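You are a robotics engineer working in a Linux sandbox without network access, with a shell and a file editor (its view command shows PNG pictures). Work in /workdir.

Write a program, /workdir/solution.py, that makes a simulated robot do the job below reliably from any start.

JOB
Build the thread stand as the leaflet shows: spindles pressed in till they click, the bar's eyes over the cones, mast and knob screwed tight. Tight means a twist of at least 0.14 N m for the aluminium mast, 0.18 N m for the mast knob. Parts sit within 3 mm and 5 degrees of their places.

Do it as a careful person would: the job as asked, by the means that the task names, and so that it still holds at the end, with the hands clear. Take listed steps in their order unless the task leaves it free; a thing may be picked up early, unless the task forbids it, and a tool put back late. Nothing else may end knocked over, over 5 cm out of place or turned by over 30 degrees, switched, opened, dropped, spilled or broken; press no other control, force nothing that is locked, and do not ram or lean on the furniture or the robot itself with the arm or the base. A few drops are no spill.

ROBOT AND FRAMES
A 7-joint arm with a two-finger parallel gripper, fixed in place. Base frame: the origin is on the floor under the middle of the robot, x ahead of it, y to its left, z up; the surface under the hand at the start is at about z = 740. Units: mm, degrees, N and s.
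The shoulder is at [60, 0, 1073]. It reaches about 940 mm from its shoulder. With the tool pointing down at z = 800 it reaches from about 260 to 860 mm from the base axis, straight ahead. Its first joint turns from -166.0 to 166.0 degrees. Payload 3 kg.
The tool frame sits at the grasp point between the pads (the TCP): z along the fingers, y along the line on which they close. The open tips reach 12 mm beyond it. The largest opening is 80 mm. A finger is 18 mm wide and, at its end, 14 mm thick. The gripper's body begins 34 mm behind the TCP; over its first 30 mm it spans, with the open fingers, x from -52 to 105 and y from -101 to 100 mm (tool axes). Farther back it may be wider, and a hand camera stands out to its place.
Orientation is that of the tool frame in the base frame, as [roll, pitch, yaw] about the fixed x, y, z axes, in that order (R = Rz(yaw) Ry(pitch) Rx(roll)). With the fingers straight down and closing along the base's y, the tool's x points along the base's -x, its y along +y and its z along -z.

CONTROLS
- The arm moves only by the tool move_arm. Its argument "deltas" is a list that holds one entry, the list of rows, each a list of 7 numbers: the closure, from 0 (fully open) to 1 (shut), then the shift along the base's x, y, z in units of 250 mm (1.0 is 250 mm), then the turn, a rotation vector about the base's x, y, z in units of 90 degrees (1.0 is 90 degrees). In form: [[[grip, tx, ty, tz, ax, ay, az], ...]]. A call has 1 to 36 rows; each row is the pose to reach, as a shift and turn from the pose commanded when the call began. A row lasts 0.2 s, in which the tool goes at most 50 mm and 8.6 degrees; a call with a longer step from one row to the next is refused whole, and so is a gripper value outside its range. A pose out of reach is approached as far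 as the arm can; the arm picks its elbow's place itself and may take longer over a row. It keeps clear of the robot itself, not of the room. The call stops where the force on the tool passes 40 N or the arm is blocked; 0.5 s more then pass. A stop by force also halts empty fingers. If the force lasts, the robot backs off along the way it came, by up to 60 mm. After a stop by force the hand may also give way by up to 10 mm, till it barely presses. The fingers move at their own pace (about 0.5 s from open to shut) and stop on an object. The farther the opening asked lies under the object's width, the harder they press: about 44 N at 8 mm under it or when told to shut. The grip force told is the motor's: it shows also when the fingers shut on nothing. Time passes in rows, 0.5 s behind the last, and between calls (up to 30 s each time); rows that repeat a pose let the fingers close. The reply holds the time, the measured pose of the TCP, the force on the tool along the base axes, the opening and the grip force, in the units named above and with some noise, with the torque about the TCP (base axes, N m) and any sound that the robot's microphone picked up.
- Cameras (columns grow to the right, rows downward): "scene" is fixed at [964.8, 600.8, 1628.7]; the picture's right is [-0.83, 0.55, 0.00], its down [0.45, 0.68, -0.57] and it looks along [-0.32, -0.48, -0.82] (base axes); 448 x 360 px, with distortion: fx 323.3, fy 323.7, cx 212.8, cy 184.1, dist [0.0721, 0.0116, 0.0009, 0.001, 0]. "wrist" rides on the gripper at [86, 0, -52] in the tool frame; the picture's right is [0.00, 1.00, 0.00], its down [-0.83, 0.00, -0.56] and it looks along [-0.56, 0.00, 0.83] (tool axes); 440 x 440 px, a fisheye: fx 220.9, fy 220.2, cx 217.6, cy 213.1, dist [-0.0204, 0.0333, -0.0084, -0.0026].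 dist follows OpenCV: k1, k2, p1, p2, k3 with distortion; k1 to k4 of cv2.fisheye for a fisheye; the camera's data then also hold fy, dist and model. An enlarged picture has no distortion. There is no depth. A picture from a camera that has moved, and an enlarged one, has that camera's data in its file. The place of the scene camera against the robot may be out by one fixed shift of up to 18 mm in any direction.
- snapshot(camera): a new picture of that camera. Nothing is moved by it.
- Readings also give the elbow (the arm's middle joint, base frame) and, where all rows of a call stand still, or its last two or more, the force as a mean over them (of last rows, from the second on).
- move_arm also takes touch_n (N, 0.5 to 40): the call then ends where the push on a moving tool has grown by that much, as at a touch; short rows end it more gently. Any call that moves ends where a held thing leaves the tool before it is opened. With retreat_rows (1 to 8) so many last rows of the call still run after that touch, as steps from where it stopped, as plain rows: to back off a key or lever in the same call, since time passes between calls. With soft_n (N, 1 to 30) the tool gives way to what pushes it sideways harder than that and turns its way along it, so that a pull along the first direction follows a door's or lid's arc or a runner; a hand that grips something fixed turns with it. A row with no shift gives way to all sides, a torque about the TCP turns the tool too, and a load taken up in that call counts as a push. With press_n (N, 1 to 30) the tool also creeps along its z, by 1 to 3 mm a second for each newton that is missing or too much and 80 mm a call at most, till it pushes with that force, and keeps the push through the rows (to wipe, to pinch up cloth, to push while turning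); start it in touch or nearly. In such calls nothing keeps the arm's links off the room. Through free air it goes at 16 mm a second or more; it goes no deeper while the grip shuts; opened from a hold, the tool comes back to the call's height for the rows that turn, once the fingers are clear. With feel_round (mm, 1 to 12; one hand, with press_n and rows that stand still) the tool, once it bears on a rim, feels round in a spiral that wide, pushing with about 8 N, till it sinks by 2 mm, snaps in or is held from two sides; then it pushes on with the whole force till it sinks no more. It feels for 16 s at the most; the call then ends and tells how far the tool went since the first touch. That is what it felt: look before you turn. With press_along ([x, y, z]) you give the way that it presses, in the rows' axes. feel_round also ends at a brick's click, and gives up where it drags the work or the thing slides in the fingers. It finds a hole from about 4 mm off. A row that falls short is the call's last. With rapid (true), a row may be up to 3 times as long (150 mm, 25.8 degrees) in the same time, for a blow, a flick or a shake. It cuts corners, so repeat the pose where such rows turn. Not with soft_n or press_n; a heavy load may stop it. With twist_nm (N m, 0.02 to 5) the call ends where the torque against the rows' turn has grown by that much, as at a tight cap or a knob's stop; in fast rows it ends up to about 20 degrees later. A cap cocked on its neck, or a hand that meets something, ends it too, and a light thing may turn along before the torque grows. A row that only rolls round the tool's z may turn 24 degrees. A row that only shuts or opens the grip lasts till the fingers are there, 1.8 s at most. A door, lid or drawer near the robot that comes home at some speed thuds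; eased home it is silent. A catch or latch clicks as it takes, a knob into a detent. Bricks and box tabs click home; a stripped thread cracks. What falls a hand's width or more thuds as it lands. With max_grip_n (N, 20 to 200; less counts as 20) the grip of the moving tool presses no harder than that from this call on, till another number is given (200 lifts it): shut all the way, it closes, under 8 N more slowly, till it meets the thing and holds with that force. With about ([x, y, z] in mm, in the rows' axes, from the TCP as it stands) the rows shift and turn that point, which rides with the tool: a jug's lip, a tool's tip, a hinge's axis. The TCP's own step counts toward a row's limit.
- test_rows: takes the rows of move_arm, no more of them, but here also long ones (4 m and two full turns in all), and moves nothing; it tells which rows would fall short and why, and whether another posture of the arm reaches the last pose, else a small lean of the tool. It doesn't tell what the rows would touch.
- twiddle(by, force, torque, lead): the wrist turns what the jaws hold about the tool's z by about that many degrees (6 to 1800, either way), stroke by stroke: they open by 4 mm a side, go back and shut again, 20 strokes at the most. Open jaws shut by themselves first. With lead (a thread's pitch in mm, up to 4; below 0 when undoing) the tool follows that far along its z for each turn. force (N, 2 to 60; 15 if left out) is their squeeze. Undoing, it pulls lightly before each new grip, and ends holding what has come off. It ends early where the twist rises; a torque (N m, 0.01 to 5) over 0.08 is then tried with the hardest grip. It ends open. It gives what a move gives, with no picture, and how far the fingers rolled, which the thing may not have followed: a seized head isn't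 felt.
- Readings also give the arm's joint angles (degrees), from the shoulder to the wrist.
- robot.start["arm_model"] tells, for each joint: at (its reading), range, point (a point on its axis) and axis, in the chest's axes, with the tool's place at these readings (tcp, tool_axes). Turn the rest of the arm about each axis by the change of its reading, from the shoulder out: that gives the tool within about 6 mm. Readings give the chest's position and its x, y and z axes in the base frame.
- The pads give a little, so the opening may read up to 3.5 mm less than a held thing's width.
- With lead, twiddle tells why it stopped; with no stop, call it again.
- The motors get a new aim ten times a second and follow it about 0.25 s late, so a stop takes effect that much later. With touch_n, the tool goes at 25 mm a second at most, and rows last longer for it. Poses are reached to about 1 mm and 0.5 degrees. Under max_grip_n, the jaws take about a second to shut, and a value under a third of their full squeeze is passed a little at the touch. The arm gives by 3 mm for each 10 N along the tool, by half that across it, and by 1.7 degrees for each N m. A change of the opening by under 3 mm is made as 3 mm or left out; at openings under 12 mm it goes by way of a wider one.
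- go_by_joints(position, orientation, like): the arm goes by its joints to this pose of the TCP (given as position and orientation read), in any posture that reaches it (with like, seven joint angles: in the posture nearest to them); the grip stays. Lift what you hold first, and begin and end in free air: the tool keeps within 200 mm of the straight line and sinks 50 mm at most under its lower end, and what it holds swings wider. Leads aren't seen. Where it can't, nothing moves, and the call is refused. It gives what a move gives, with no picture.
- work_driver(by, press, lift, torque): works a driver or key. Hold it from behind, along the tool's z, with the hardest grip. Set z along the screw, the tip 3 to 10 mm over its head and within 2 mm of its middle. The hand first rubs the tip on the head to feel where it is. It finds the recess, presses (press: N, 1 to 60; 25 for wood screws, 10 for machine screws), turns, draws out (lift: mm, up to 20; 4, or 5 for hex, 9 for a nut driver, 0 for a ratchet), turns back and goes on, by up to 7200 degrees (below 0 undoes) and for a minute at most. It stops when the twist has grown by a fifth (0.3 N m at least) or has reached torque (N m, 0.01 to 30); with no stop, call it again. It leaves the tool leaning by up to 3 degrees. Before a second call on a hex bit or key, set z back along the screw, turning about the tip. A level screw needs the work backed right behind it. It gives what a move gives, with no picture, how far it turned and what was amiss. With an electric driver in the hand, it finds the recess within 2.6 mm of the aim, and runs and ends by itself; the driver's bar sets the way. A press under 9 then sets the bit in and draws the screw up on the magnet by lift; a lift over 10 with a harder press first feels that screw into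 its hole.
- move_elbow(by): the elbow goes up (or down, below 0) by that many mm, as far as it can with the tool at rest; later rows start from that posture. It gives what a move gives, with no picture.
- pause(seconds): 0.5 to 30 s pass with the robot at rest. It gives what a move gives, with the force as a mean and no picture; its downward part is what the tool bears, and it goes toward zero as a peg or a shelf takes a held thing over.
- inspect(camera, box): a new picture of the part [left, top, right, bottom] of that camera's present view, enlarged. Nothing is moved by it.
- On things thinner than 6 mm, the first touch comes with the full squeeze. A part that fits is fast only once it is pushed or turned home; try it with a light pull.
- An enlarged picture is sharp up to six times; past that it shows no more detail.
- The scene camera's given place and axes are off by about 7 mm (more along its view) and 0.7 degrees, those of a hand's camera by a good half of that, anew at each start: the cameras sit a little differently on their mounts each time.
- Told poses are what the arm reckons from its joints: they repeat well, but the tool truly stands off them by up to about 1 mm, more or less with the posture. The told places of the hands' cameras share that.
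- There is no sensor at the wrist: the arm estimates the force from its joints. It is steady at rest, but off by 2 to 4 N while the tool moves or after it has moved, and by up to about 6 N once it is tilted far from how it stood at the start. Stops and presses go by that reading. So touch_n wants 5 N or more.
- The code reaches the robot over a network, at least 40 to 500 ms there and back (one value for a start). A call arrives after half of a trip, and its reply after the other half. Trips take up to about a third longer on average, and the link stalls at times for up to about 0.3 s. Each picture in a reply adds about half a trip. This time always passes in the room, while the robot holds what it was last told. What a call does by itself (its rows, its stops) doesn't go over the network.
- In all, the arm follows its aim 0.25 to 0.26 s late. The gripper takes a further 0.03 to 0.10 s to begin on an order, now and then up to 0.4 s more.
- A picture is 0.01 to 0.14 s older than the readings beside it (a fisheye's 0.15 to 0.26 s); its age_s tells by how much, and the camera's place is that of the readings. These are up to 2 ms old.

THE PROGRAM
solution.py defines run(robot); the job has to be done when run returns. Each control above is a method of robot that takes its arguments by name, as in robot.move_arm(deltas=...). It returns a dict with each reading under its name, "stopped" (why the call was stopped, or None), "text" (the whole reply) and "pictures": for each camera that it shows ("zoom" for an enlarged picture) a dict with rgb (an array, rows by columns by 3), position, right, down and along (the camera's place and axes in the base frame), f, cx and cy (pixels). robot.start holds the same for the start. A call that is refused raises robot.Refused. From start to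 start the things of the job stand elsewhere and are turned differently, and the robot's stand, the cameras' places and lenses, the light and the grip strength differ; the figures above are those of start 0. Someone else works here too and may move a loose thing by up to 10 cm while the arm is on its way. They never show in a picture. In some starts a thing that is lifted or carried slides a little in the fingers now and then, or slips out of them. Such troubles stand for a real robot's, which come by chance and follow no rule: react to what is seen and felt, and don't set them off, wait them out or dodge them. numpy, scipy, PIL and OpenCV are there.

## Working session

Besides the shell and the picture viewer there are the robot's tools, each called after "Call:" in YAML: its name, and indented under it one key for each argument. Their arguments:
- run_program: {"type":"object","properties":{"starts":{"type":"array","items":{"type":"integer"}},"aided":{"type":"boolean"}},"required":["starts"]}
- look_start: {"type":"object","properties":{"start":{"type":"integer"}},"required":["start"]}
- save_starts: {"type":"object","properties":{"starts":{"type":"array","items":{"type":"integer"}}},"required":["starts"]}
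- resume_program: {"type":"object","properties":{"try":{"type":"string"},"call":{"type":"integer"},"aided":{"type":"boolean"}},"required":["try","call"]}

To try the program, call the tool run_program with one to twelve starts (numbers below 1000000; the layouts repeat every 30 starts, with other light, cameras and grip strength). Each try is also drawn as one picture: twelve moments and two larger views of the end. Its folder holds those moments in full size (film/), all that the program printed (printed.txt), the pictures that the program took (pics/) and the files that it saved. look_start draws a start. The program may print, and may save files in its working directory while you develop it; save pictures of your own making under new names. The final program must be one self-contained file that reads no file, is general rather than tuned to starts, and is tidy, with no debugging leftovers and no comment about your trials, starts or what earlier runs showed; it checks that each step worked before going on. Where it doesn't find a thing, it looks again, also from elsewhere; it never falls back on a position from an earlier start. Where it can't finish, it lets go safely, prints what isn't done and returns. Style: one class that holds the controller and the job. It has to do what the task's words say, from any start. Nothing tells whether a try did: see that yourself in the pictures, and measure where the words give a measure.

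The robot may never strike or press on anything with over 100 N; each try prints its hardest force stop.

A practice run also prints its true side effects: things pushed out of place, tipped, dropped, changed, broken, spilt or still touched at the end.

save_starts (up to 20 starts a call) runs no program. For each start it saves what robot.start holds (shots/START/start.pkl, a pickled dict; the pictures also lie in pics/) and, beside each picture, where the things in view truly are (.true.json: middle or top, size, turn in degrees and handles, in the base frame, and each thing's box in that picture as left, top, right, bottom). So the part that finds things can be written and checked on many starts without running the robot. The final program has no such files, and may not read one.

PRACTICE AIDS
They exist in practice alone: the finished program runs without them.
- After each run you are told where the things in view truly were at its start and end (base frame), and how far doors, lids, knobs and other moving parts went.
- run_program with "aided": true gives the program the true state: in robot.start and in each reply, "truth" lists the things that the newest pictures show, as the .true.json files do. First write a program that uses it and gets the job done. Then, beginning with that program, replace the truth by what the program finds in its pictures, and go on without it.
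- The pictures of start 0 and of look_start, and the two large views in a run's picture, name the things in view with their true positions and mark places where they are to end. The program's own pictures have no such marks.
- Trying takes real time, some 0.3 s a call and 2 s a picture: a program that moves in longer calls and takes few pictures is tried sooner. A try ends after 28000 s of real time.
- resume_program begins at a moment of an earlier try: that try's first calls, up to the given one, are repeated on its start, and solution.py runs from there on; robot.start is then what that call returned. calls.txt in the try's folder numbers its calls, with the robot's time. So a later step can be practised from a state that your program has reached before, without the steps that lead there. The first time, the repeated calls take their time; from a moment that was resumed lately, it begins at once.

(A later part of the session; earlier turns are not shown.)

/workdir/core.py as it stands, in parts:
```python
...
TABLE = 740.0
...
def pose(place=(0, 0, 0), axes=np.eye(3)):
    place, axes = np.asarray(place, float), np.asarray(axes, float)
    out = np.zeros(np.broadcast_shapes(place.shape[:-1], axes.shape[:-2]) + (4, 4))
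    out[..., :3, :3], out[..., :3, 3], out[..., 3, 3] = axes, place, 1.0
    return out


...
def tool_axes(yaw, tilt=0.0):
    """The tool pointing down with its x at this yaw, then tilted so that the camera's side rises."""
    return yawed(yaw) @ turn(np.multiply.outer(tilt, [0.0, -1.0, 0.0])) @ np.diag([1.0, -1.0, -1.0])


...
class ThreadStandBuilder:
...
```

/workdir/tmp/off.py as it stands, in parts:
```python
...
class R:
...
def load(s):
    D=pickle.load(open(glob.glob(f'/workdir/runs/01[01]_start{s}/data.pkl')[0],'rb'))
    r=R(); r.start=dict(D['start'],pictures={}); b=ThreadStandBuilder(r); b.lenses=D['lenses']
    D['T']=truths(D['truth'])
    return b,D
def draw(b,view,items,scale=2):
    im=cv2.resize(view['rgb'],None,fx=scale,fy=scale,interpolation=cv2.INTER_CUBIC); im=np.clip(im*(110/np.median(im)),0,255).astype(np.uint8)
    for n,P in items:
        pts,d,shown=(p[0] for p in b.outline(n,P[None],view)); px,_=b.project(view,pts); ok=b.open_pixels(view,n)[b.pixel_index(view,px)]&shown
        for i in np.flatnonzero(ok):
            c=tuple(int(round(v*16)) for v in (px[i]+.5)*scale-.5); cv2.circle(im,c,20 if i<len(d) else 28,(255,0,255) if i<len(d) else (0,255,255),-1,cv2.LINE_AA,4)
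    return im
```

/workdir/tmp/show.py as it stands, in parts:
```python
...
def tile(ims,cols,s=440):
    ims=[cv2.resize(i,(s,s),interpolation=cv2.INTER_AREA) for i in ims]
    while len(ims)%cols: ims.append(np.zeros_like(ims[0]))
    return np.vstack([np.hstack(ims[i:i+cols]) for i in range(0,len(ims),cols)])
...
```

View /workdir/runs/012_start0/film.png

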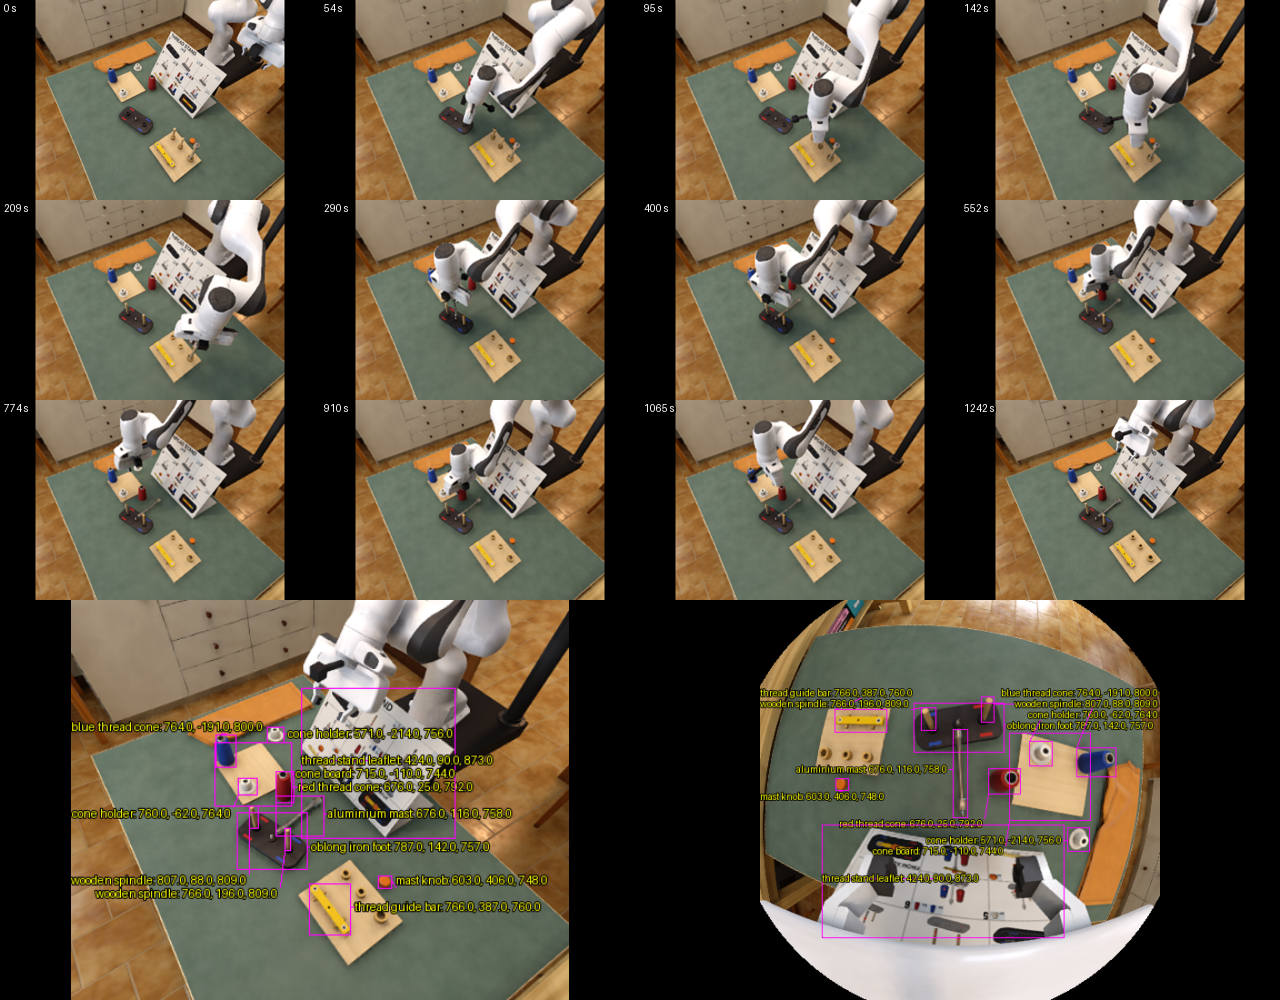

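```bash
cd /workdir && awk '/MOUNT first spindle/{p=1} /Setback: the mast is not in/{print; exit} p' runs/012_start0/printed.txt | cut -c1-190 | sed -n '1,48p;85,200p'
```

```text
[68s cpu 22] MOUNT first spindle
  #26 move_arm  p[718.6, 377.5, 961.4] F[0.4, -1.2, -1.3] T[0.1, 0.03, 0.14] w79.9 g0.0
  #27 inspect
[79s cpu 23] refine first spindle True [0.62] at [677.72 336.9  799.46] tilt 0.0 yaw 92.5 err [-0.28 -2.1  -0.54] true yaw 92.0
  #28 move_arm  p[719.1, 294.7, 959.4] F[-0.5, 1.1, -0.4] T[-0.16, -0.07, 0.14] w79.9 g0.1
  #29 inspect
[84s cpu 23] refine first spindle True [0.65, 0.53] at [678.78 337.95 800.34] tilt 0.0 yaw 92.5 err [ 0.78 -1.05  0.34] true yaw 92.0
[84s cpu 24] take first spindle point [ 0. -0. 85.] tilt 0.0 tool [678.78 337.95 832.84] lean (array([-0., -0.,  0.]), np.float64(-32.54775346834625))
  #30 move_arm  p[719.1, 294.6, 959.4] F[-0.43, 1.08, -0.43] T[-0.16, -0.07, 0.15] w25.2 g0.0
  #31 move_arm  p[679.1, 338.0, 883.5] F[0.3, 0.2, -0.3] T[0.1, 0.04, 0.09] w25.2 g0.1
  #32 move_elbow {'by': 150} p[679.1, 338.0, 883.5] F[0.2, 0.2, -0.2] T[0.1, 0.04, 0.09] w25.2 g0.1 out of reach, approached as far as the arm can: row 1
  #33 inspect
[91s cpu 24] refine first spindle True [0.65, 0.52, 0.54] at [678.87 338.06 800.44] tilt 0.0 yaw 92.5 err [ 0.87 -0.94  0.44] true yaw 92.0
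  #34 move_arm  p[679.2, 337.8, 882.4] F[-0.3, 0.0, -0.6] T[0.11, -0.05, 0.06] w25.2 g0.2
  #35 move_arm  p[679.2, 337.8, 882.4] F[-0.1, 0.0, -0.5] T[0.1, -0.03, 0.06] w25.2 g0.0
  #36 move_arm  p[678.3, 338.4, 883.6] F[0.5, -0.2, -1.4] T[0.1, 0.18, 0.04] w25.2 g0.0
  #37 move_arm {'touch_n': 10} p[679.4, 338.2, 832.7] F[-0.9, 0.9, -0.5] T[-0.11, -0.03, 0.0] w25.2 g0.0
  #38 move_arm  p[679.4, 338.2, 832.6] F[-1.11, 0.76, -0.69] T[-0.1, -0.09, 0.01] w11.9 g43.7
  #39 move_arm  p[679.1, 338.1, 882.6] F[0.2, -0.2, -2.5] T[-0.01, 0.02, -0.11] w11.9 g44.0
  #40 move_arm  p[807.1, 86.8, 879.8] F[-1.1, 0.6, -1.2] T[-0.05, -0.08, 0.12] w11.9 g44.1
  #41 move_elbow {'by': 150} p[807.3, 87.0, 880.0] F[0.5, 0.1, -0.7] T[-0.13, 0.07, 0.06] w11.9 g43.8 out of reach, approached as far as the arm can: row 1
  #42 inspect
[110s cpu 25] refine foot True [0.56] at [787.05 141.22 757.5 ] tilt 0.0 yaw 111.0 err [ 0.05 -0.78  0.5 ] true yaw 111.0
  #43 inspect
[110s cpu 25] check_hold first spindle shift [-0.86 -0.61 -0.25] turn [-0.12  0.32  0.01] score 0.55 at [807.33  87.7  847.75] tilt 0.7 yaw -48.8 err [ 0.33 -0.3  -0.25] true yaw 77.0
[110s cpu 25] lower first spindle [807.91  86.01 842.04] (array([ 0.32,  0.11, -0.  ]), np.float64(-49.02158446400772)) foot at [787.05 141.22 757.5 ] tilt 0.0 yaw 111.0 err [ 0.05 -0.78  0.
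  #44 move_arm  p[808.2, 86.2, 859.4] F[-0.3, -0.6, -1.1] T[0.01, -0.02, 0.21] w11.9 g44.1
  #45 move_arm  p[808.2, 86.1, 859.4] F[0.2, -0.8, -1.3] T[0.11, 0.14, 0.28] w11.9 g44.1
  #46 move_arm  p[807.9, 86.2, 860.3] F[0.3, 0.9, -1.6] T[-0.03, 0.05, 0.29] w11.9 g43.8
  #47 move_arm  p[807.9, 86.0, 860.0] F[0.3, 0.3, -1.3] T[-0.09, 0.01, 0.15] w11.9 g43.9
  #48 move_arm {'touch_n': 10} p[807.8, 86.4, 841.8] F[0.6, -0.8, -0.1] T[-0.06, 0.09, 0.13] w11.9 g43.6 stopped in row 11: the force on the tool changed by as much as was asked; the command
  #49 move_arm {'touch_n': 22} p[808.6, 86.5, 841.8] F[-1.9, -0.5, 13.7] T[-0.08, 0.2, 0.14] w11.9 g43.8
  #50 move_arm  p[808.8, 86.2, 841.8] F[0.4, 0.1, 11.9] T[-0.01, 0.01, 0.11] w11.9 g43.8
  #51 move_arm {'touch_n': 30} p[809.2, 86.2, 840.7] F[-5.3, -0.9, 28.2] T[-0.03, 0.35, 0.07] w11.9 g44.0 heard: snap
  #52 move_arm  p[809.2, 86.3, 840.6] F[-4.2, -1.7, 27.9] T[-0.03, 0.2, 0.04] w11.9 g44.0
  #53 move_arm  p[808.8, 86.2, 840.6] F[-0.21, -0.81, -0.55] T[-0.02, 0.02, 0.08] w25.9 g0.1
  #54 move_arm  p[805.4, 85.9, 871.6] F[-1.1, -0.5, -1.8] T[0.07, -0.1, 0.0] w25.9 g0.2
[138s cpu 25] MOUNT second spindle
  #55 move_arm  p[725.6, 366.6, 961.0] F[-0.3, 0.3, -0.9] T[-0.07, -0.08, 0.09] w25.9 g0.1
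  #56 inspect
[142s cpu 26] refine second spindle True [0.54] at [676.04 398.06 800.33] tilt 0.0 yaw 92.6 err [ 0.04 -0.94  0.33] true yaw 92.0
  #57 move_arm  p[717.7, 439.2, 960.7] F[0.0, -1.5, -0.6] T[0.22, -0.01, 0.04] w25.9 g0.0
  #58 inspect
[146s cpu 26] refine second spindle True [0.54, 0.65] at [676.12 398.01 800.03] tilt 0.0 yaw 92.6 err [ 0.12 -0.99  0.03] true yaw 92.0
[146s cpu 27] take second spindle point [ 0. -0. 85.] tilt 0.0 tool [676.12 398.01 832.53] lean (array([ 0., -0.,  0.]), np.float64(-42.422779173831536))
  #59 move_arm  p[717.7, 439.2, 960.7] F[-0.14, -1.43, -0.59] T[0.2, -0.02, 0.03] w25.9 g0.1
  #60 move_arm  p[676.0, 398.2, 882.3] F[-0.2, 0.5, 0.1] T[-0.11, -0.13, 0.13] w25.9 g0.0
  #61 inspect
  #89 move_arm  p[673.5, 470.6, 965.9] F[-0.12, 0.04, -0.41] T[-0.06, -0.1, 0.07] w36.7 g0.0
  #90 move_arm  p[673.4, 470.1, 965.7] F[0.03, -0.12, -1.52] T[-0.05, -0.09, 0.16] w36.7 g0.1
  #91 move_arm {'touch_n': 10} p[673.5, 470.2, 916.1] F[-0.7, 0.2, 1.0] T[-0.09, -0.13, 0.1] w36.7 g0.1
  #92 move_arm  p[673.5, 470.1, 916.3] F[-0.75, 0.06, 1.07] T[-0.07, -0.14, 0.12] w23.0 g43.8
  #93 move_arm  p[673.2, 469.8, 966.2] F[0.0, 0.5, -2.9] T[-0.11, -0.01, 0.06] w23.0 g44.2
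  #94 move_arm  p[786.7, 141.1, 968.2] F[-0.1, -0.6, -1.6] T[-0.04, -0.02, 0.15] w23.0 g44.5
  #95 move_arm  p[788.0, 141.1, 967.9] F[0.3, 0.1, -0.9] T[-0.12, 0.06, 0.15] w23.0 g43.4
  #96 move_elbow {'by': 150} p[788.0, 141.2, 968.0] F[0.2, -0.1, -0.9] T[-0.1, 0.06, 0.15] w23.0 g43.9 out of reach, approached as far as the arm can: row 1
  #97 inspect
[231s cpu 30] refine foot True [0.68] at [787.2  141.23 757.5 ] tilt 0.0 yaw 111.0 err [ 0.2  -0.77  0.5 ] true yaw 111.0
  #98 inspect
[231s cpu 31] check_hold mast shift [-2.6  -0.28  1.23] turn [ 0.03 -1.48  0.01] score 0.45 at [792.3  142.78 894.8 ] tilt 1.6 yaw -159.2 err [ 4.3   0.78 -0.2 ] true yaw 66.0
[231s cpu 31] lower mast [784.7  140.57 936.3 ] (array([-0.51,  1.39,  0.  ]), np.float64(-159.02083287652724)) foot at [787.2  141.23 757.5 ] tilt 0.0 yaw 111.0 err [ 0.2  -0.77  0.5 ] true
  #99 move_arm  p[784.7, 140.7, 949.1] F[0.5, -0.3, -0.9] T[0.01, 0.07, 0.1] w23.0 g44.0
  #100 move_arm  p[784.7, 140.5, 948.9] F[0.29, -0.67, -1.02] T[0.05, 0.04, 0.08] w23.0 g44.0
  #101 move_arm  p[784.7, 140.7, 949.5] F[0.86, -0.48, -1.2] T[0.0, 0.05, 0.07] w23.0 g44.6
  #102 move_arm  p[784.7, 140.7, 949.4] F[0.86, -0.5, -1.2] T[-0.01, 0.05, 0.06] w23.0 g44.1
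  #103 move_arm {'touch_n': 10} p[785.3, 140.4, 943.4] F[0.7, 0.1, 0.3] T[-0.07, 0.18, 0.08] w23.0 g43.6 stopped in row 8: the force on the tool changed by as much as was asked; the commande
  #104 move_arm  p[784.4, 140.5, 949.3] F[-0.1, -0.3, -2.0] T[0.05, 0.0, 0.07] w23.0 g44.1
  #105 move_arm  p[785.8, 140.8, 949.0] F[-0.4, -0.8, -1.6] T[-0.01, -0.09, 0.06] w23.0 g43.8
  #106 move_arm  p[785.8, 140.7, 949.7] F[-0.21, -0.06, -1.44] T[-0.1, 0.04, 0.07] w23.0 g43.8
  #107 move_arm  p[786.8, 140.2, 949.4] F[-1.0, 0.6, -2.2] T[-0.15, -0.13, 0.09] w23.0 g44.4
  #108 move_arm  p[786.0, 140.5, 949.2] F[-0.74, -0.45, -1.47] T[-0.07, -0.19, 0.09] w23.0 g43.9
  #109 move_arm {'touch_n': 10} p[786.4, 140.8, 943.5] F[-1.3, -0.6, 0.1] T[-0.07, -0.05, 0.07] w23.0 g44.1 stopped in row 8: the force on the tool changed by as much as was asked; the comma
  #110 move_arm  p[786.4, 140.4, 948.9] F[-0.3, -0.3, -1.9] T[-0.18, -0.14, 0.04] w23.0 g44.3
  #111 move_arm  p[785.4, 141.5, 949.6] F[-0.2, -1.4, -1.9] T[0.03, -0.11, 0.01] w23.0 g43.8
  #112 move_arm  p[784.6, 141.9, 949.3] F[-0.21, -0.78, -2.01] T[-0.02, -0.13, 0.15] w23.0 g43.9
  #113 move_arm  p[785.5, 142.3, 949.3] F[-0.84, -0.83, -1.17] T[0.04, -0.16, 0.17] w23.0 g43.8
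  #114 move_arm  p[785.6, 141.9, 949.6] F[0.1, -0.23, -2.23] T[-0.02, -0.02, 0.1] w23.0 g43.7
  #115 move_arm {'touch_n': 10} p[786.0, 142.0, 943.4] F[-0.1, -0.4, -0.1] T[0.03, -0.05, 0.22] w23.0 g43.8 stopped in row 7: the force on the tool changed by as much as was asked; the comma
  #116 move_arm  p[786.1, 141.9, 948.7] F[0.7, 0.0, -2.6] T[-0.12, 0.11, 0.18] w23.0 g44.2
  #117 move_arm  p[783.4, 141.2, 949.6] F[0.2, 0.5, -1.9] T[-0.15, 0.03, 0.12] w23.0 g44.3
  #118 move_arm  p[783.4, 141.2, 949.5] F[0.3, 0.3, -1.9] T[-0.13, 0.03, 0.12] w23.0 g43.9
  #119 move_arm  p[783.9, 141.8, 949.7] F[0.0, 0.7, -1.6] T[-0.18, 0.12, -0.06] w23.0 g44.0
  #120 move_arm  p[783.9, 141.9, 949.6] F[-0.09, 0.66, -1.71] T[-0.18, 0.11, -0.06] w23.0 g44.2
  #121 move_arm {'touch_n': 10} p[784.5, 141.8, 943.6] F[0.5, 0.0, 0.5] T[-0.16, 0.09, 0.06] w23.0 g44.0 stopped in row 8: the force on the tool changed by as much as was asked; the commande
  #122 move_arm  p[784.5, 142.0, 949.1] F[0.5, 0.3, -2.2] T[-0.1, -0.03, 0.02] w23.0 g44.0
  #123 move_arm  p[783.1, 140.8, 948.9] F[-0.44, 0.25, -1.12] T[-0.12, -0.08, 0.05] w23.0 g44.1
  #124 move_arm  p[783.1, 140.8, 949.0] F[-0.4, 0.2, -1.2] T[-0.13, -0.07, 0.05] w23.0 g44.1
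  #125 move_arm  p[783.5, 140.5, 950.0] F[0.2, 0.3, -2.3] T[-0.02, -0.06, 0.08] w23.0 g44.1
  #126 move_arm  p[783.5, 140.5, 949.7] F[0.16, 0.23, -2.27] T[-0.01, -0.06, 0.09] w23.0 g44.1
  #127 move_arm {'touch_n': 10} p[783.8, 140.6, 943.7] F[-0.3, -0.4, 0.7] T[-0.09, 0.08, 0.12] w23.0 g44.8 stopped in row 7: the force on the tool changed by as much as was asked; the comman
  #128 move_arm  p[783.6, 140.8, 948.7] F[-0.8, -0.2, -2.1] T[-0.09, -0.12, 0.0] w23.0 g43.9
  #129 move_arm  p[783.5, 138.9, 949.6] F[-0.64, 0.7, -1.16] T[-0.2, 0.03, 0.18] w23.0 g44.4
  #130 move_arm  p[783.6, 138.9, 949.4] F[0.0, 1.2, -1.4] T[-0.23, 0.09, 0.06] w23.0 g43.9
  #131 move_arm  p[784.5, 139.4, 949.4] F[0.0, 1.0, -2.1] T[-0.11, 0.07, 0.05] w23.0 g43.8
  #132 move_arm  p[784.5, 139.4, 949.4] F[0.01, 0.99, -2.0] T[-0.11, 0.07, 0.05] w23.0 g44.1
  #133 move_arm {'touch_n': 10} p[784.3, 139.5, 943.6] F[-0.9, -1.2, 0.1] T[-0.03, -0.06, 0.05] w23.0 g44.4 stopped in row 8: the force on the tool changed by as much as was asked; the comma
  #134 move_arm  p[784.1, 139.6, 949.0] F[0.2, -0.6, -2.8] T[-0.09, -0.09, 0.03] w23.0 g43.6
  #135 move_arm  p[784.8, 139.0, 949.4] F[-0.7, 0.0, -2.9] T[-0.06, -0.15, -0.03] w23.0 g43.9
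  #136 move_arm  p[785.2, 139.4, 949.2] F[-1.06, -0.54, -2.53] T[-0.11, -0.14, 0.0] w23.0 g43.5
  #137 move_arm  p[785.2, 139.4, 949.2] F[-1.06, -0.54, -2.57] T[-0.12, -0.13, -0.01] w23.0 g44.1
  #138 move_arm  p[785.2, 139.4, 948.9] F[-1.5, -0.49, -2.29] T[-0.16, -0.27, 0.01] w23.0 g44.0
  #139 move_arm {'touch_n': 10} p[785.6, 139.3, 943.6] F[0.1, 0.4, 0.2] T[-0.18, 0.08, 0.14] w23.0 g44.1 stopped in row 8: the force on the tool changed by as much as was asked; the commande
  #140 move_arm  p[785.6, 139.7, 948.9] F[0.3, 0.4, -2.4] T[-0.15, 0.17, 0.13] w23.0 g43.7
  #141 move_arm  p[787.2, 140.5, 949.5] F[-0.8, 0.0, -1.9] T[-0.12, -0.17, 0.1] w23.0 g44.0
  #142 move_arm  p[787.2, 140.5, 949.5] F[-0.9, 0.08, -2.0] T[-0.12, -0.16, 0.1] w23.0 g43.5
  #143 move_arm  p[787.3, 140.5, 949.3] F[-0.61, -0.38, -1.89] T[-0.08, -0.11, 0.17] w23.0 g43.8
  #144 move_arm  p[787.3, 140.5, 949.3] F[-0.63, -0.4, -1.88] T[-0.08, -0.13, 0.18] w23.0 g44.5
  #145 move_arm {'touch_n': 10} p[787.9, 140.5, 943.6] F[0.4, -0.9, 0.9] T[-0.03, 0.03, 0.19] w23.0 g44.1 stopped in row 8: the force on the tool changed by as much as was asked; the command
  #146 move_arm  p[787.8, 140.6, 948.7] F[0.6, -0.3, -3.1] T[-0.2, -0.06, -0.02] w23.0 g43.7
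  #147 move_arm  p[786.2, 141.8, 949.2] F[0.1, -0.9, -2.4] T[0.0, -0.03, -0.05] w23.0 g43.9
  #148 move_arm  p[786.7, 142.7, 950.1] F[-0.23, -1.07, -2.6] T[0.06, -0.06, 0.0] w23.0 g43.3
  #149 move_arm  p[786.7, 142.7, 949.9] F[-0.64, -0.64, -2.91] T[-0.08, -0.15, 0.03] w23.0 g43.9
  #150 move_arm  p[786.1, 142.3, 949.1] F[-0.92, -0.44, -2.14] T[-0.13, -0.09, 0.11] w23.0 g44.2
  #151 move_arm {'touch_n': 10} p[787.6, 141.9, 943.7] F[-0.8, -0.2, -0.8] T[-0.23, -0.03, 0.04] w23.0 g43.5 stopped in row 8: the force on the tool changed by as much as was asked; the comm
  #152 move_arm  p[786.2, 141.9, 948.6] F[0.6, 0.3, -3.0] T[-0.13, -0.07, 0.04] w23.0 g43.3
  #153 move_arm  p[786.1, 143.3, 949.2] F[-0.03, 0.21, -2.77] T[-0.11, -0.12, 0.03] w23.0 g43.3
  #154 move_arm  p[784.6, 142.9, 949.6] F[0.69, -0.51, -2.53] T[0.05, -0.02, 0.03] w23.0 g43.9
  #155 move_arm  p[785.4, 143.3, 949.6] F[-0.36, -0.47, -2.45] T[-0.13, -0.13, 0.07] w23.0 g43.6
  #156 move_arm  p[785.3, 143.4, 949.3] F[-0.56, 0.29, -2.02] T[-0.19, -0.02, 0.11] w23.0 g43.7
  #157 move_arm {'touch_n': 10} p[786.1, 143.2, 943.7] F[-0.1, -0.4, -0.4] T[-0.02, -0.01, 0.09] w23.0 g43.7 stopped in row 8: the force on the tool changed by as much as was asked; the comm
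  #158 move_arm  p[785.0, 143.0, 948.6] F[0.5, 0.1, -3.1] T[-0.04, 0.03, 0.08] w23.0 g44.2
  #159 move_arm  p[783.6, 142.9, 949.6] F[0.07, -0.93, -3.8] T[0.01, 0.1, 0.13] w23.0 g44.3
  #160 move_arm  p[783.6, 143.0, 949.6] F[-0.1, 0.1, -3.8] T[-0.1, 0.06, 0.06] w23.0 g43.9
  #161 move_arm  p[783.6, 143.1, 949.4] F[-0.95, 0.73, -3.23] T[-0.18, 0.06, 0.15] w23.0 g44.4
  #162 move_arm  p[783.5, 143.1, 949.4] F[-0.9, 0.75, -3.21] T[-0.18, 0.06, 0.16] w23.0 g43.7
  #163 move_arm {'touch_n': 10} p[783.6, 142.9, 943.6] F[0.2, 1.3, -0.8] T[-0.3, 0.04, 0.08] w23.0 g44.3 stopped in row 7: the force on the tool changed by as much as was asked; the commande
  #164 move_arm  p[783.5, 142.8, 948.4] F[-0.6, 0.0, -3.4] T[-0.09, 0.03, 0.07] w23.0 g43.5
  #165 move_arm  p[782.0, 140.7, 950.0] F[-0.3, 0.7, -2.0] T[-0.08, 0.1, 0.05] w23.0 g44.4
  #166 move_arm  p[782.5, 141.7, 949.8] F[-1.13, -0.17, -0.84] T[-0.07, -0.04, 0.12] w23.0 g44.2
  #167 move_arm  p[781.4, 141.3, 949.3] F[-0.13, 0.27, -0.85] T[-0.07, -0.01, 0.15] w23.0 g43.9
  #168 move_arm  p[781.8, 141.7, 949.2] F[-0.5, 0.72, -1.36] T[-0.15, -0.1, 0.13] w23.0 g43.5
  #169 move_arm {'touch_n': 10} p[782.5, 141.8, 932.8] F[-0.5, 0.6, -0.1] T[-0.3, 0.2, 0.18] w23.0 g43.5
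  #170 move_arm  p[782.7, 141.5, 932.4] F[-0.91, 0.45, -0.15] T[-0.15, 0.01, 0.16] w37.1 g0.1
  #171 move_arm  p[782.3, 141.4, 982.8] F[-1.2, -0.4, -2.7] T[-0.03, -0.16, 0.02] w37.1 g0.0
[384s cpu 31] take mast point [  0.  -0. 168.] tilt 0.0 tool [787.2  141.23 935.  ] lean (array([ 0., -0.,  0.]), np.float64(-154.02766627833762))
  #172 move_arm  p[782.3, 141.5, 982.7] F[-1.07, -0.39, -2.63] T[-0.04, -0.15, 0.02] w37.1 g0.1
  #173 move_arm  p[787.3, 141.0, 984.9] F[-1.1, -0.7, -1.8] T[-0.1, -0.12, 0.05] w37.1 g0.0
  #174 move_elbow {'by': 150} p[787.3, 141.0, 984.8] F[-1.1, -0.6, -1.7] T[-0.11, -0.12, 0.05] w37.1 g0.0 out of reach, approached as far as the arm can: row 1
  #175 move_arm  p[787.3, 141.0, 984.8] F[-1.2, -0.6, -1.8] T[-0.11, -0.14, 0.05] w37.1 g0.0
  #176 move_arm  p[787.3, 141.0, 984.8] F[-1.0, -0.5, -1.0] T[-0.09, -0.15, 0.09] w37.1 g0.1
  #177 move_arm  p[787.3, 141.0, 984.8] F[-0.94, -0.54, -0.87] T[-0.09, -0.13, 0.09] w37.1 g0.0
  #178 move_arm {'touch_n': 10} p[787.2, 142.0, 935.1] F[-0.2, -0.2, -0.1] T[-0.04, -0.09, 0.17] w37.1 g0.0
  #179 move_arm  p[787.2, 142.0, 935.2] F[-0.33, -0.32, -0.17] T[-0.03, -0.1, 0.17] w0.0 g33.1
Setback: the mast is not in the fingers.
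```

```bash
cd /workdir && cat tmp/off.py tmp/show.py; ls runs/012_start0 | head; du -sh runs/012_start0
```

```text
import pickle,sys,glob,numpy as np,cv2,time
sys.path.insert(0,'/workdir'); sys.path.insert(0,'/workdir/tmp')
from core import *
import core
from show import tile
from PIL import Image
np.set_printoptions(precision=2, suppress=True, linewidth=190)
NAMES={'oblong iron foot':'foot','red thread cone':'red cone','blue thread cone':'blue cone','thread guide bar':'bar','aluminium mast':'mast','mast knob':'knob','thread stand leaflet':'leaflet','mast board':'rack','cone board':'tray','wooden spindle':'spindle','cone holder':'holder'}
STARTS=[1,3,4,6,7,8,9,10,12,15,18,19]
def truths(tr):
    out={}
    for t in tr:
        n=NAMES.get(t['name'])
        if not n: continue
        c=np.array(t['centre'])
        if n in('spindle','holder'):
            if any(k.endswith(n) and np.linalg.norm(np.array(v['centre'])-c)<8 for k,v in out.items()): continue
            n=('second ' if 'first '+n in out else 'first ')+n
        out[n]=t
    return out
def tpose(n,t):
    R=yawed(float(t['yaw'])); return pose(np.array(t['centre'])-R@[0,96.5 if n=='leaflet' else 0,t['size'][2]/2],R)
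class R:
    pass
def load(s):
    D=pickle.load(open(glob.glob(f'/workdir/runs/01[01]_start{s}/data.pkl')[0],'rb'))
    r=R(); r.start=dict(D['start'],pictures={}); b=ThreadStandBuilder(r); b.lenses=D['lenses']
    D['T']=truths(D['truth'])
    return b,D
def draw(b,view,items,scale=2):
    im=cv2.resize(view['rgb'],None,fx=scale,fy=scale,interpolation=cv2.INTER_CUBIC); im=np.clip(im*(110/np.median(im)),0,255).astype(np.uint8)
    for n,P in items:
        pts,d,shown=(p[0] for p in b.outline(n,P[None],view)); px,_=b.project(view,pts); ok=b.open_pixels(view,n)[b.pixel_index(view,px)]&shown
        for i in np.flatnonzero(ok):
            c=tuple(int(round(v*16)) for v in (px[i]+.5)*scale-.5); cv2.circle(im,c,20 if i<len(d) else 28,(255,0,255) if i<len(d) else (0,255,255),-1,cv2.LINE_AA,4)
    return im
import sys,pickle,numpy as np,cv2
from PIL import Image
def tile(ims,cols,s=440):
    ims=[cv2.resize(i,(s,s),interpolation=cv2.INTER_AREA) for i in ims]
    while len(ims)%cols: ims.append(np.zeros_like(ims[0]))
    return np.vstack([np.hstack(ims[i:i+cols]) for i in range(0,len(ims),cols)])
if __name__=='__main__':
    ims=[]
    for r in sys.argv[1:]:
        D=pickle.load(open(f'runs/{r}/data.pkl','rb'))
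        ims+=[D['first'][0]['rgb']]+[v['rgb'] for v in D['survey'][1::2]]
    Image.fromarray(tile(ims,4)).save('tmp/a.png')
calls.txt
film
film.png
log.pkl
pics
printed.txt
solution.py
93M	runs/012_start0
```

```bash
cd /workdir && df -h . | tail -1; cat >> tmp/off.py <<'EOF'
def loadlog(run):
    D=pickle.load(open(glob.glob(f'/workdir/runs/{run}*/log.pkl')[0],'rb'))
    r=R(); r.start=dict(D['start']); b=ThreadStandBuilder(r)
    return b,D['saved']
def restore(b,e):
    b.things=dict(e['things']); b.camera_error=e['error'].copy(); b.held=e['held']; b.in_hand=e['in_hand']; b.built=list(e['built']); b.floor=TABLE
    b.reading=dict(b.reading); b.reading['position']=e['tool'][:3,3]; b.reading['orientation']=Rotation.from_matrix(e['tool'][:3,:3]).as_euler('xyz',degrees=True); b.reading['joint angles']=e['joints']
    if e['views']: b.reading['gripper_width']=e['views'][-1]['opening']
EOF
cat > tmp/v3.py <<'EOF'
from off import *
b,S=loadlog(sys.argv[1])
ns=[int(x) for x in sys.argv[2:]]
if not ns:
    for i,e in enumerate(S): print(i,e['what'],e['name'],e['n'],len(e['views']))
    sys.exit()
ims=[]
for i in ns:
    e=S[i]; restore(b,e)
    v=e['views'][-1]
    ims.append(draw(b,v,[(e['name'],e['things'][e['name']])] if e['name'] else list(e['things'].items())))
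Image.fromarray(tile(ims,min(3,len(ims)),640)).save('tmp/a.png')
EOF
python3 tmp/v3.py 012 | head -20; python3 tmp/v3.py 012 6 11 12 13 14 16
```

```text
/dev/vda        252G  2.0G   80G   3% /
0 survey None 13 3
1 calibrated None 25 0
2 refine first spindle 27 1
3 refine first spindle 29 2
4 refine first spindle 33 3
5 refine foot 42 1
6 hold first spindle 43 1
7 refine second spindle 56 1
8 refine second spindle 58 2
9 refine second spindle 61 3
10 refine foot 69 1
11 hold second spindle 70 1
12 refine mast 81 1
13 refine mast 84 2
14 refine mast 87 3
15 refine foot 97 1
16 hold mast 98 1
17 refine mast 183 1
18 survey None 190 3
19 refine mast 192 1
```

View /workdir/tmp/a.png

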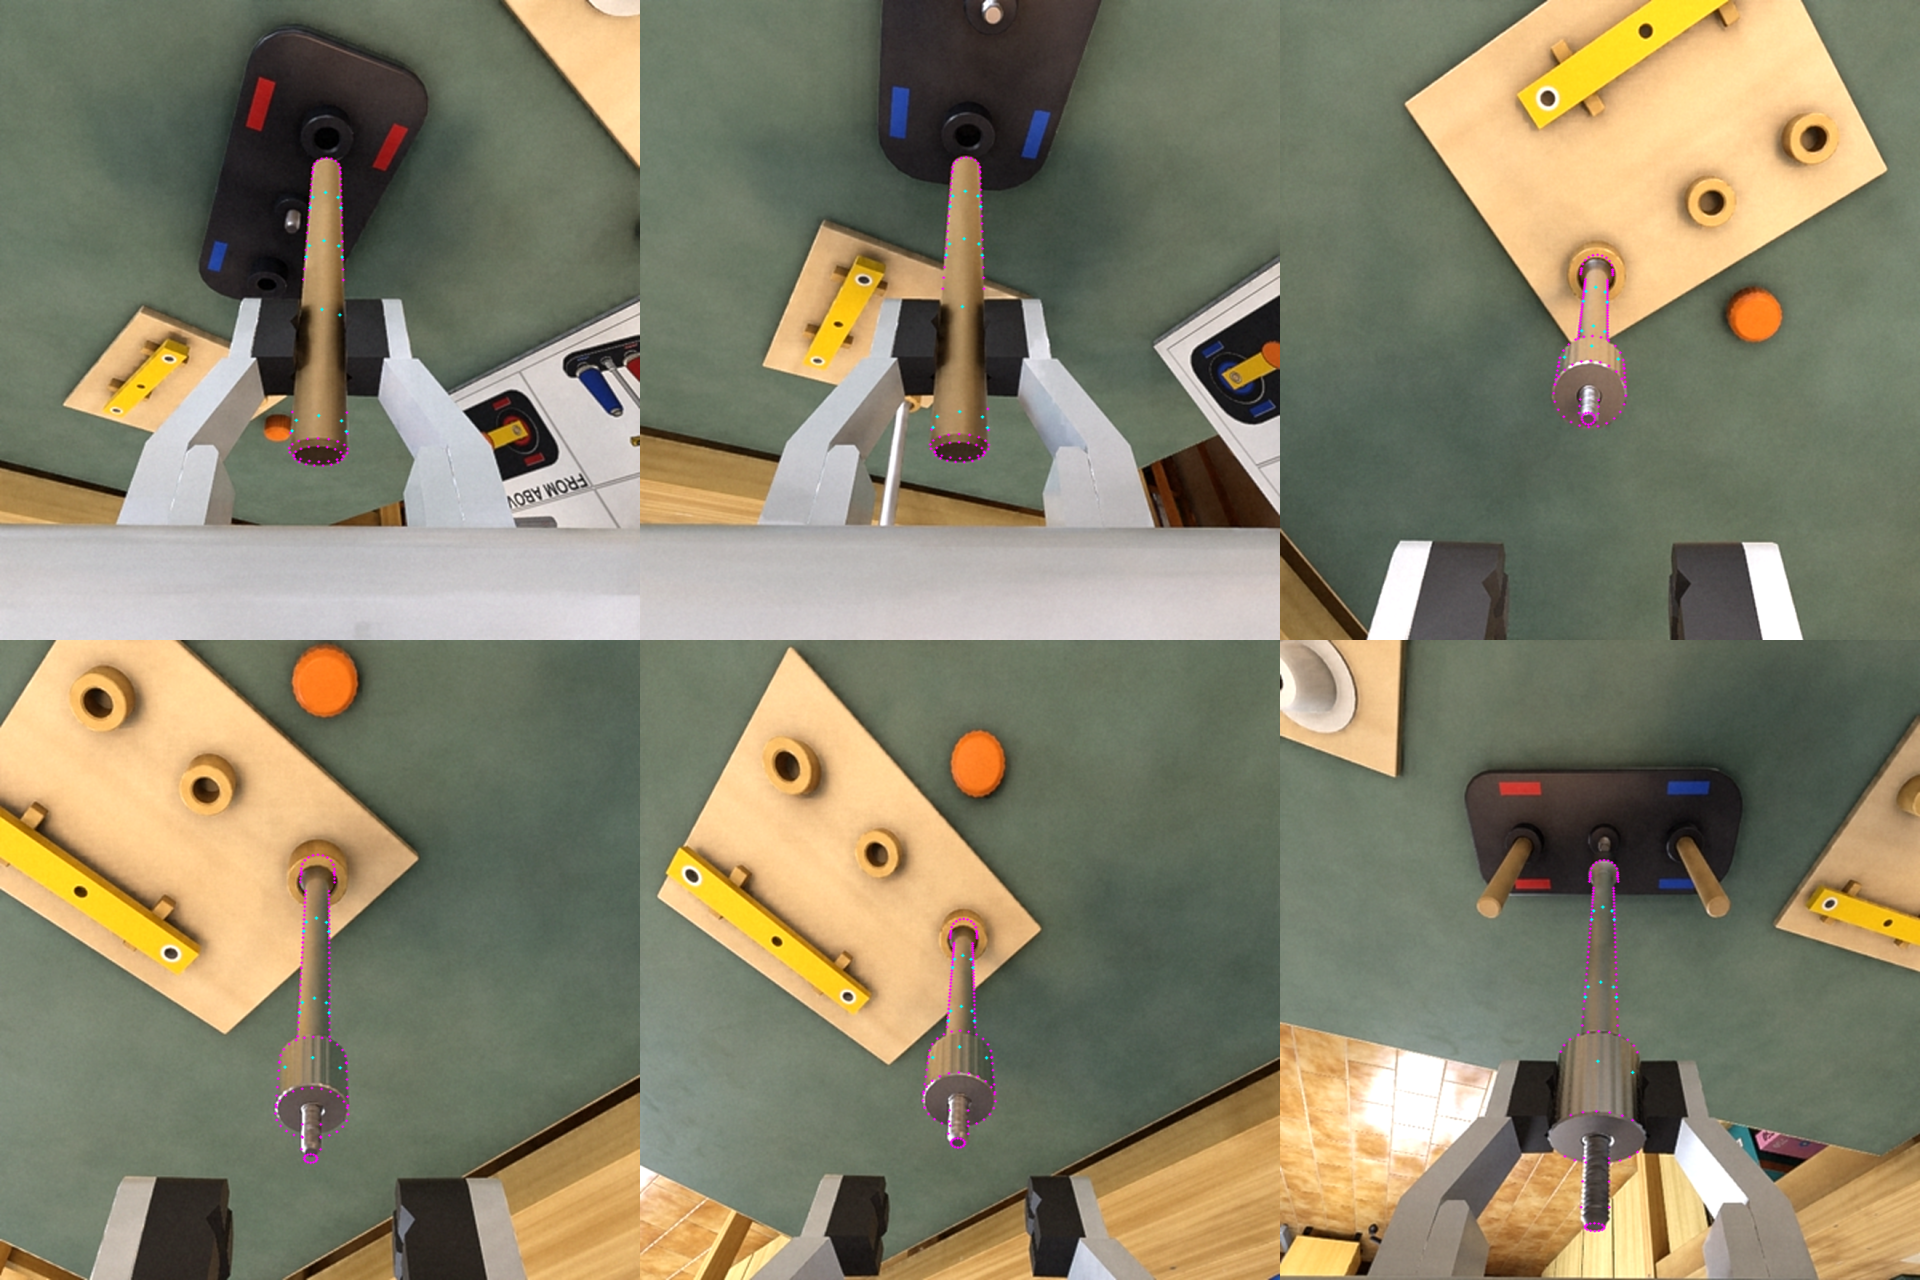

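```bash
cd /workdir && cat > tmp/v4.py <<'EOF'
from off import *
b,S=loadlog('012')
e=S[16]; restore(b,e); v=e['views'][0]
nom=e['tool']@np.linalg.inv(pose((0,0,168),tool_axes(0.)))
ims=[draw(b,v,[],4),draw(b,v,[('mast',nom)],4),draw(b,v,[('mast',e['things']['mast'])],4)]
print(v['rgb'].shape,v['f'])
H=ims[0].shape[0]
top=np.hstack([i[int(.22*H):int(.5*H),int(.36*H):int(.64*H)] for i in ims])
bot=np.hstack([i[int(.58*H):int(.95*H),int(.36*H):int(.64*H)] for i in ims])
Image.fromarray(np.vstack([top,bot])).save('tmp/a.png')
EOF
python3 tmp/v4.py
```

```text
(440, 440, 3) 244.0
```

View /workdir/tmp/a.png

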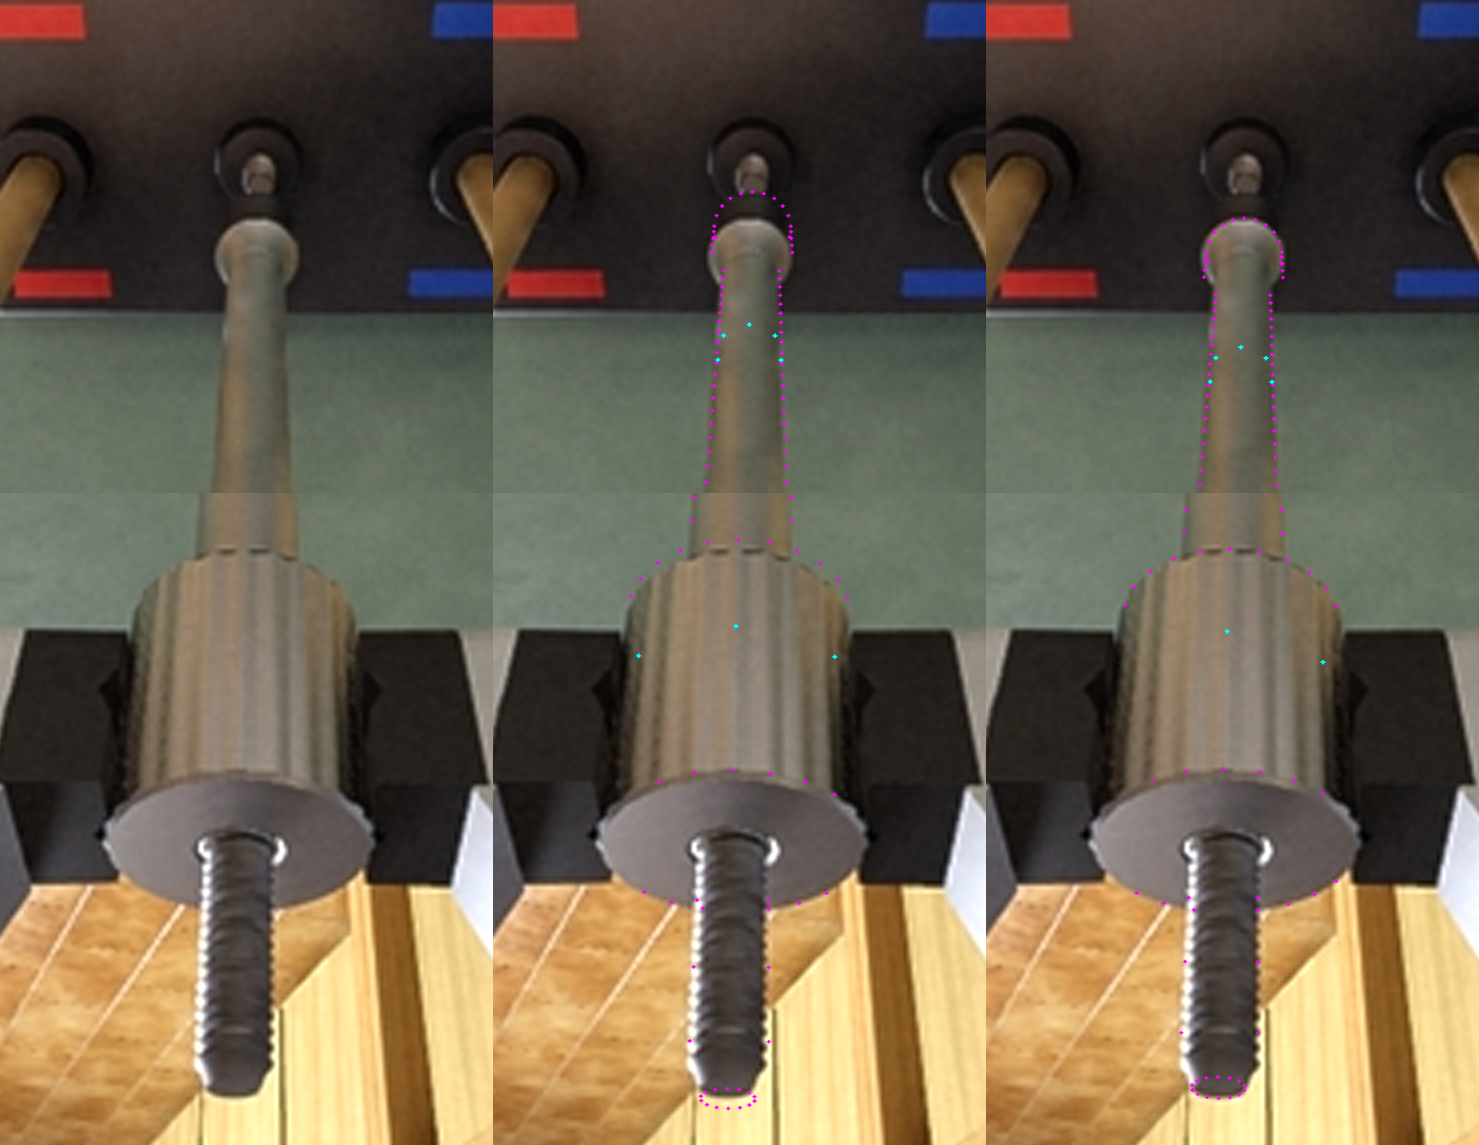

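```bash
cd /workdir && grep -h -i "feel_round" runs/00*/printed.txt | cut -c1-420 | head; echo; grep -h "twiddle" runs/009*/printed.txt | cut -c1-400 | head; echo; grep -h -B6 -m1 "twiddle" runs/009*/printed.txt | cut -c1-300
```

```text
  #44 move_arm {'press_n': 12, 'feel_round': 4} p[767.2, 195.9, 841.7] F[-0.96, -0.26, 7.21] T[-0.04, 0.08, 0.08] w11.5 g44.1 the tool went since the first touch: [-0.5, -1.3, -12.1] stopped in row 4: it sank and bears again, or is held from two sides; the commanded pose is now the measured one
  #44 move_arm {'press_n': 12, 'feel_round': 4} p[767.3, 197.7, 841.9] F[-1.31, -0.64, 6.42] T[-0.2, 0.01, 0.11] w11.5 g44.6 the tool went since the first touch: [0.2, 0.2, -11.7] stopped in row 4: it sank and bears again, or is held from two sides; the commanded pose is now the measured one
  #37 move_arm {'press_n': 8, 'feel_round': 3} p[785.2, 140.5, 966.6] F[-1.17, -1.55, 7.17] T[-0.12, -0.18, 0.04] w28.4 g44.2 the tool went since the first touch: [-1.6, -0.8, 0.1]

  #39 twiddle {'by': 1800, 'force': 20, 'torque': 0.25, 'lead': 1.0} p[786.2, 141.7, 963.5] F[0.25, 0.49, -1.15] T[-0.14, -0.03, 0.1] w44.6 g0.0 fingers rolled: 1110.0 strokes: 7
  #41 twiddle {'by': 1800, 'force': 20, 'torque': 0.25, 'lead': 1.0} p[786.5, 141.5, 961.0] F[-0.82, 0.99, -0.38] T[-0.15, -0.08, -0.02] w44.6 g0.1 fingers rolled: 900.0 strokes: 6
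  #43 twiddle {'by': 1800, 'force': 20, 'torque': 0.25, 'lead': 1.0} p[786.4, 141.6, 960.4] F[-0.27, -0.32, -0.64] T[-0.01, 0.01, 0.2] w44.6 g0.0 fingers rolled: 135.0 strokes: 3 stopped: the twist at the wrist rose to the torque asked for

  #33 move_arm  p[786.9, 142.1, 977.2] F[0.2, -0.04, -0.83] T[-0.21, -0.07, 0.1] w28.4 g44.1
  #34 move_arm  p[786.8, 141.7, 976.7] F[-0.69, -0.47, -1.2] T[-0.08, -0.06, 0.08] w28.4 g44.3
  #35 move_arm {'touch_n': 6} p[787.1, 141.4, 966.5] F[-0.9, 0.0, 0.3] T[-0.1, 0.02, 0.13] w28.4 g44.1 stopped in row 9: the force on the tool changed by as much as was asked; the commanded pose now lies on the row's line, as far along as the tool got
[('thread guide bar', [786.0, 141.0, 941.0], 111.0, 0), ('mast knob', [787.0, 142.0, 959.0], 123.0, 0)]
  #37 move_arm {'press_n': 8, 'feel_round': 3} p[785.2, 140.5, 966.6] F[-1.17, -1.55, 7.17] T[-0.12, -0.18, 0.04] w28.4 g44.2 the tool went since the first touch: [-1.6, -0.8, 0.1]
[('thread guide bar', [785.0, 140.0, 941.0], 111.0, 0), ('mast knob', [785.0, 141.0, 959.0], 124.0, 0)]
  #39 twiddle {'by': 1800, 'force': 20, 'torque': 0.25, 'lead': 1.0} p[786.2, 141.7, 963.5] F[0.25, 0.49, -1.15] T[-0.14, -0.03, 0.1] w44.6 g0.0 fingers rolled: 1110.0 strokes: 7
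```

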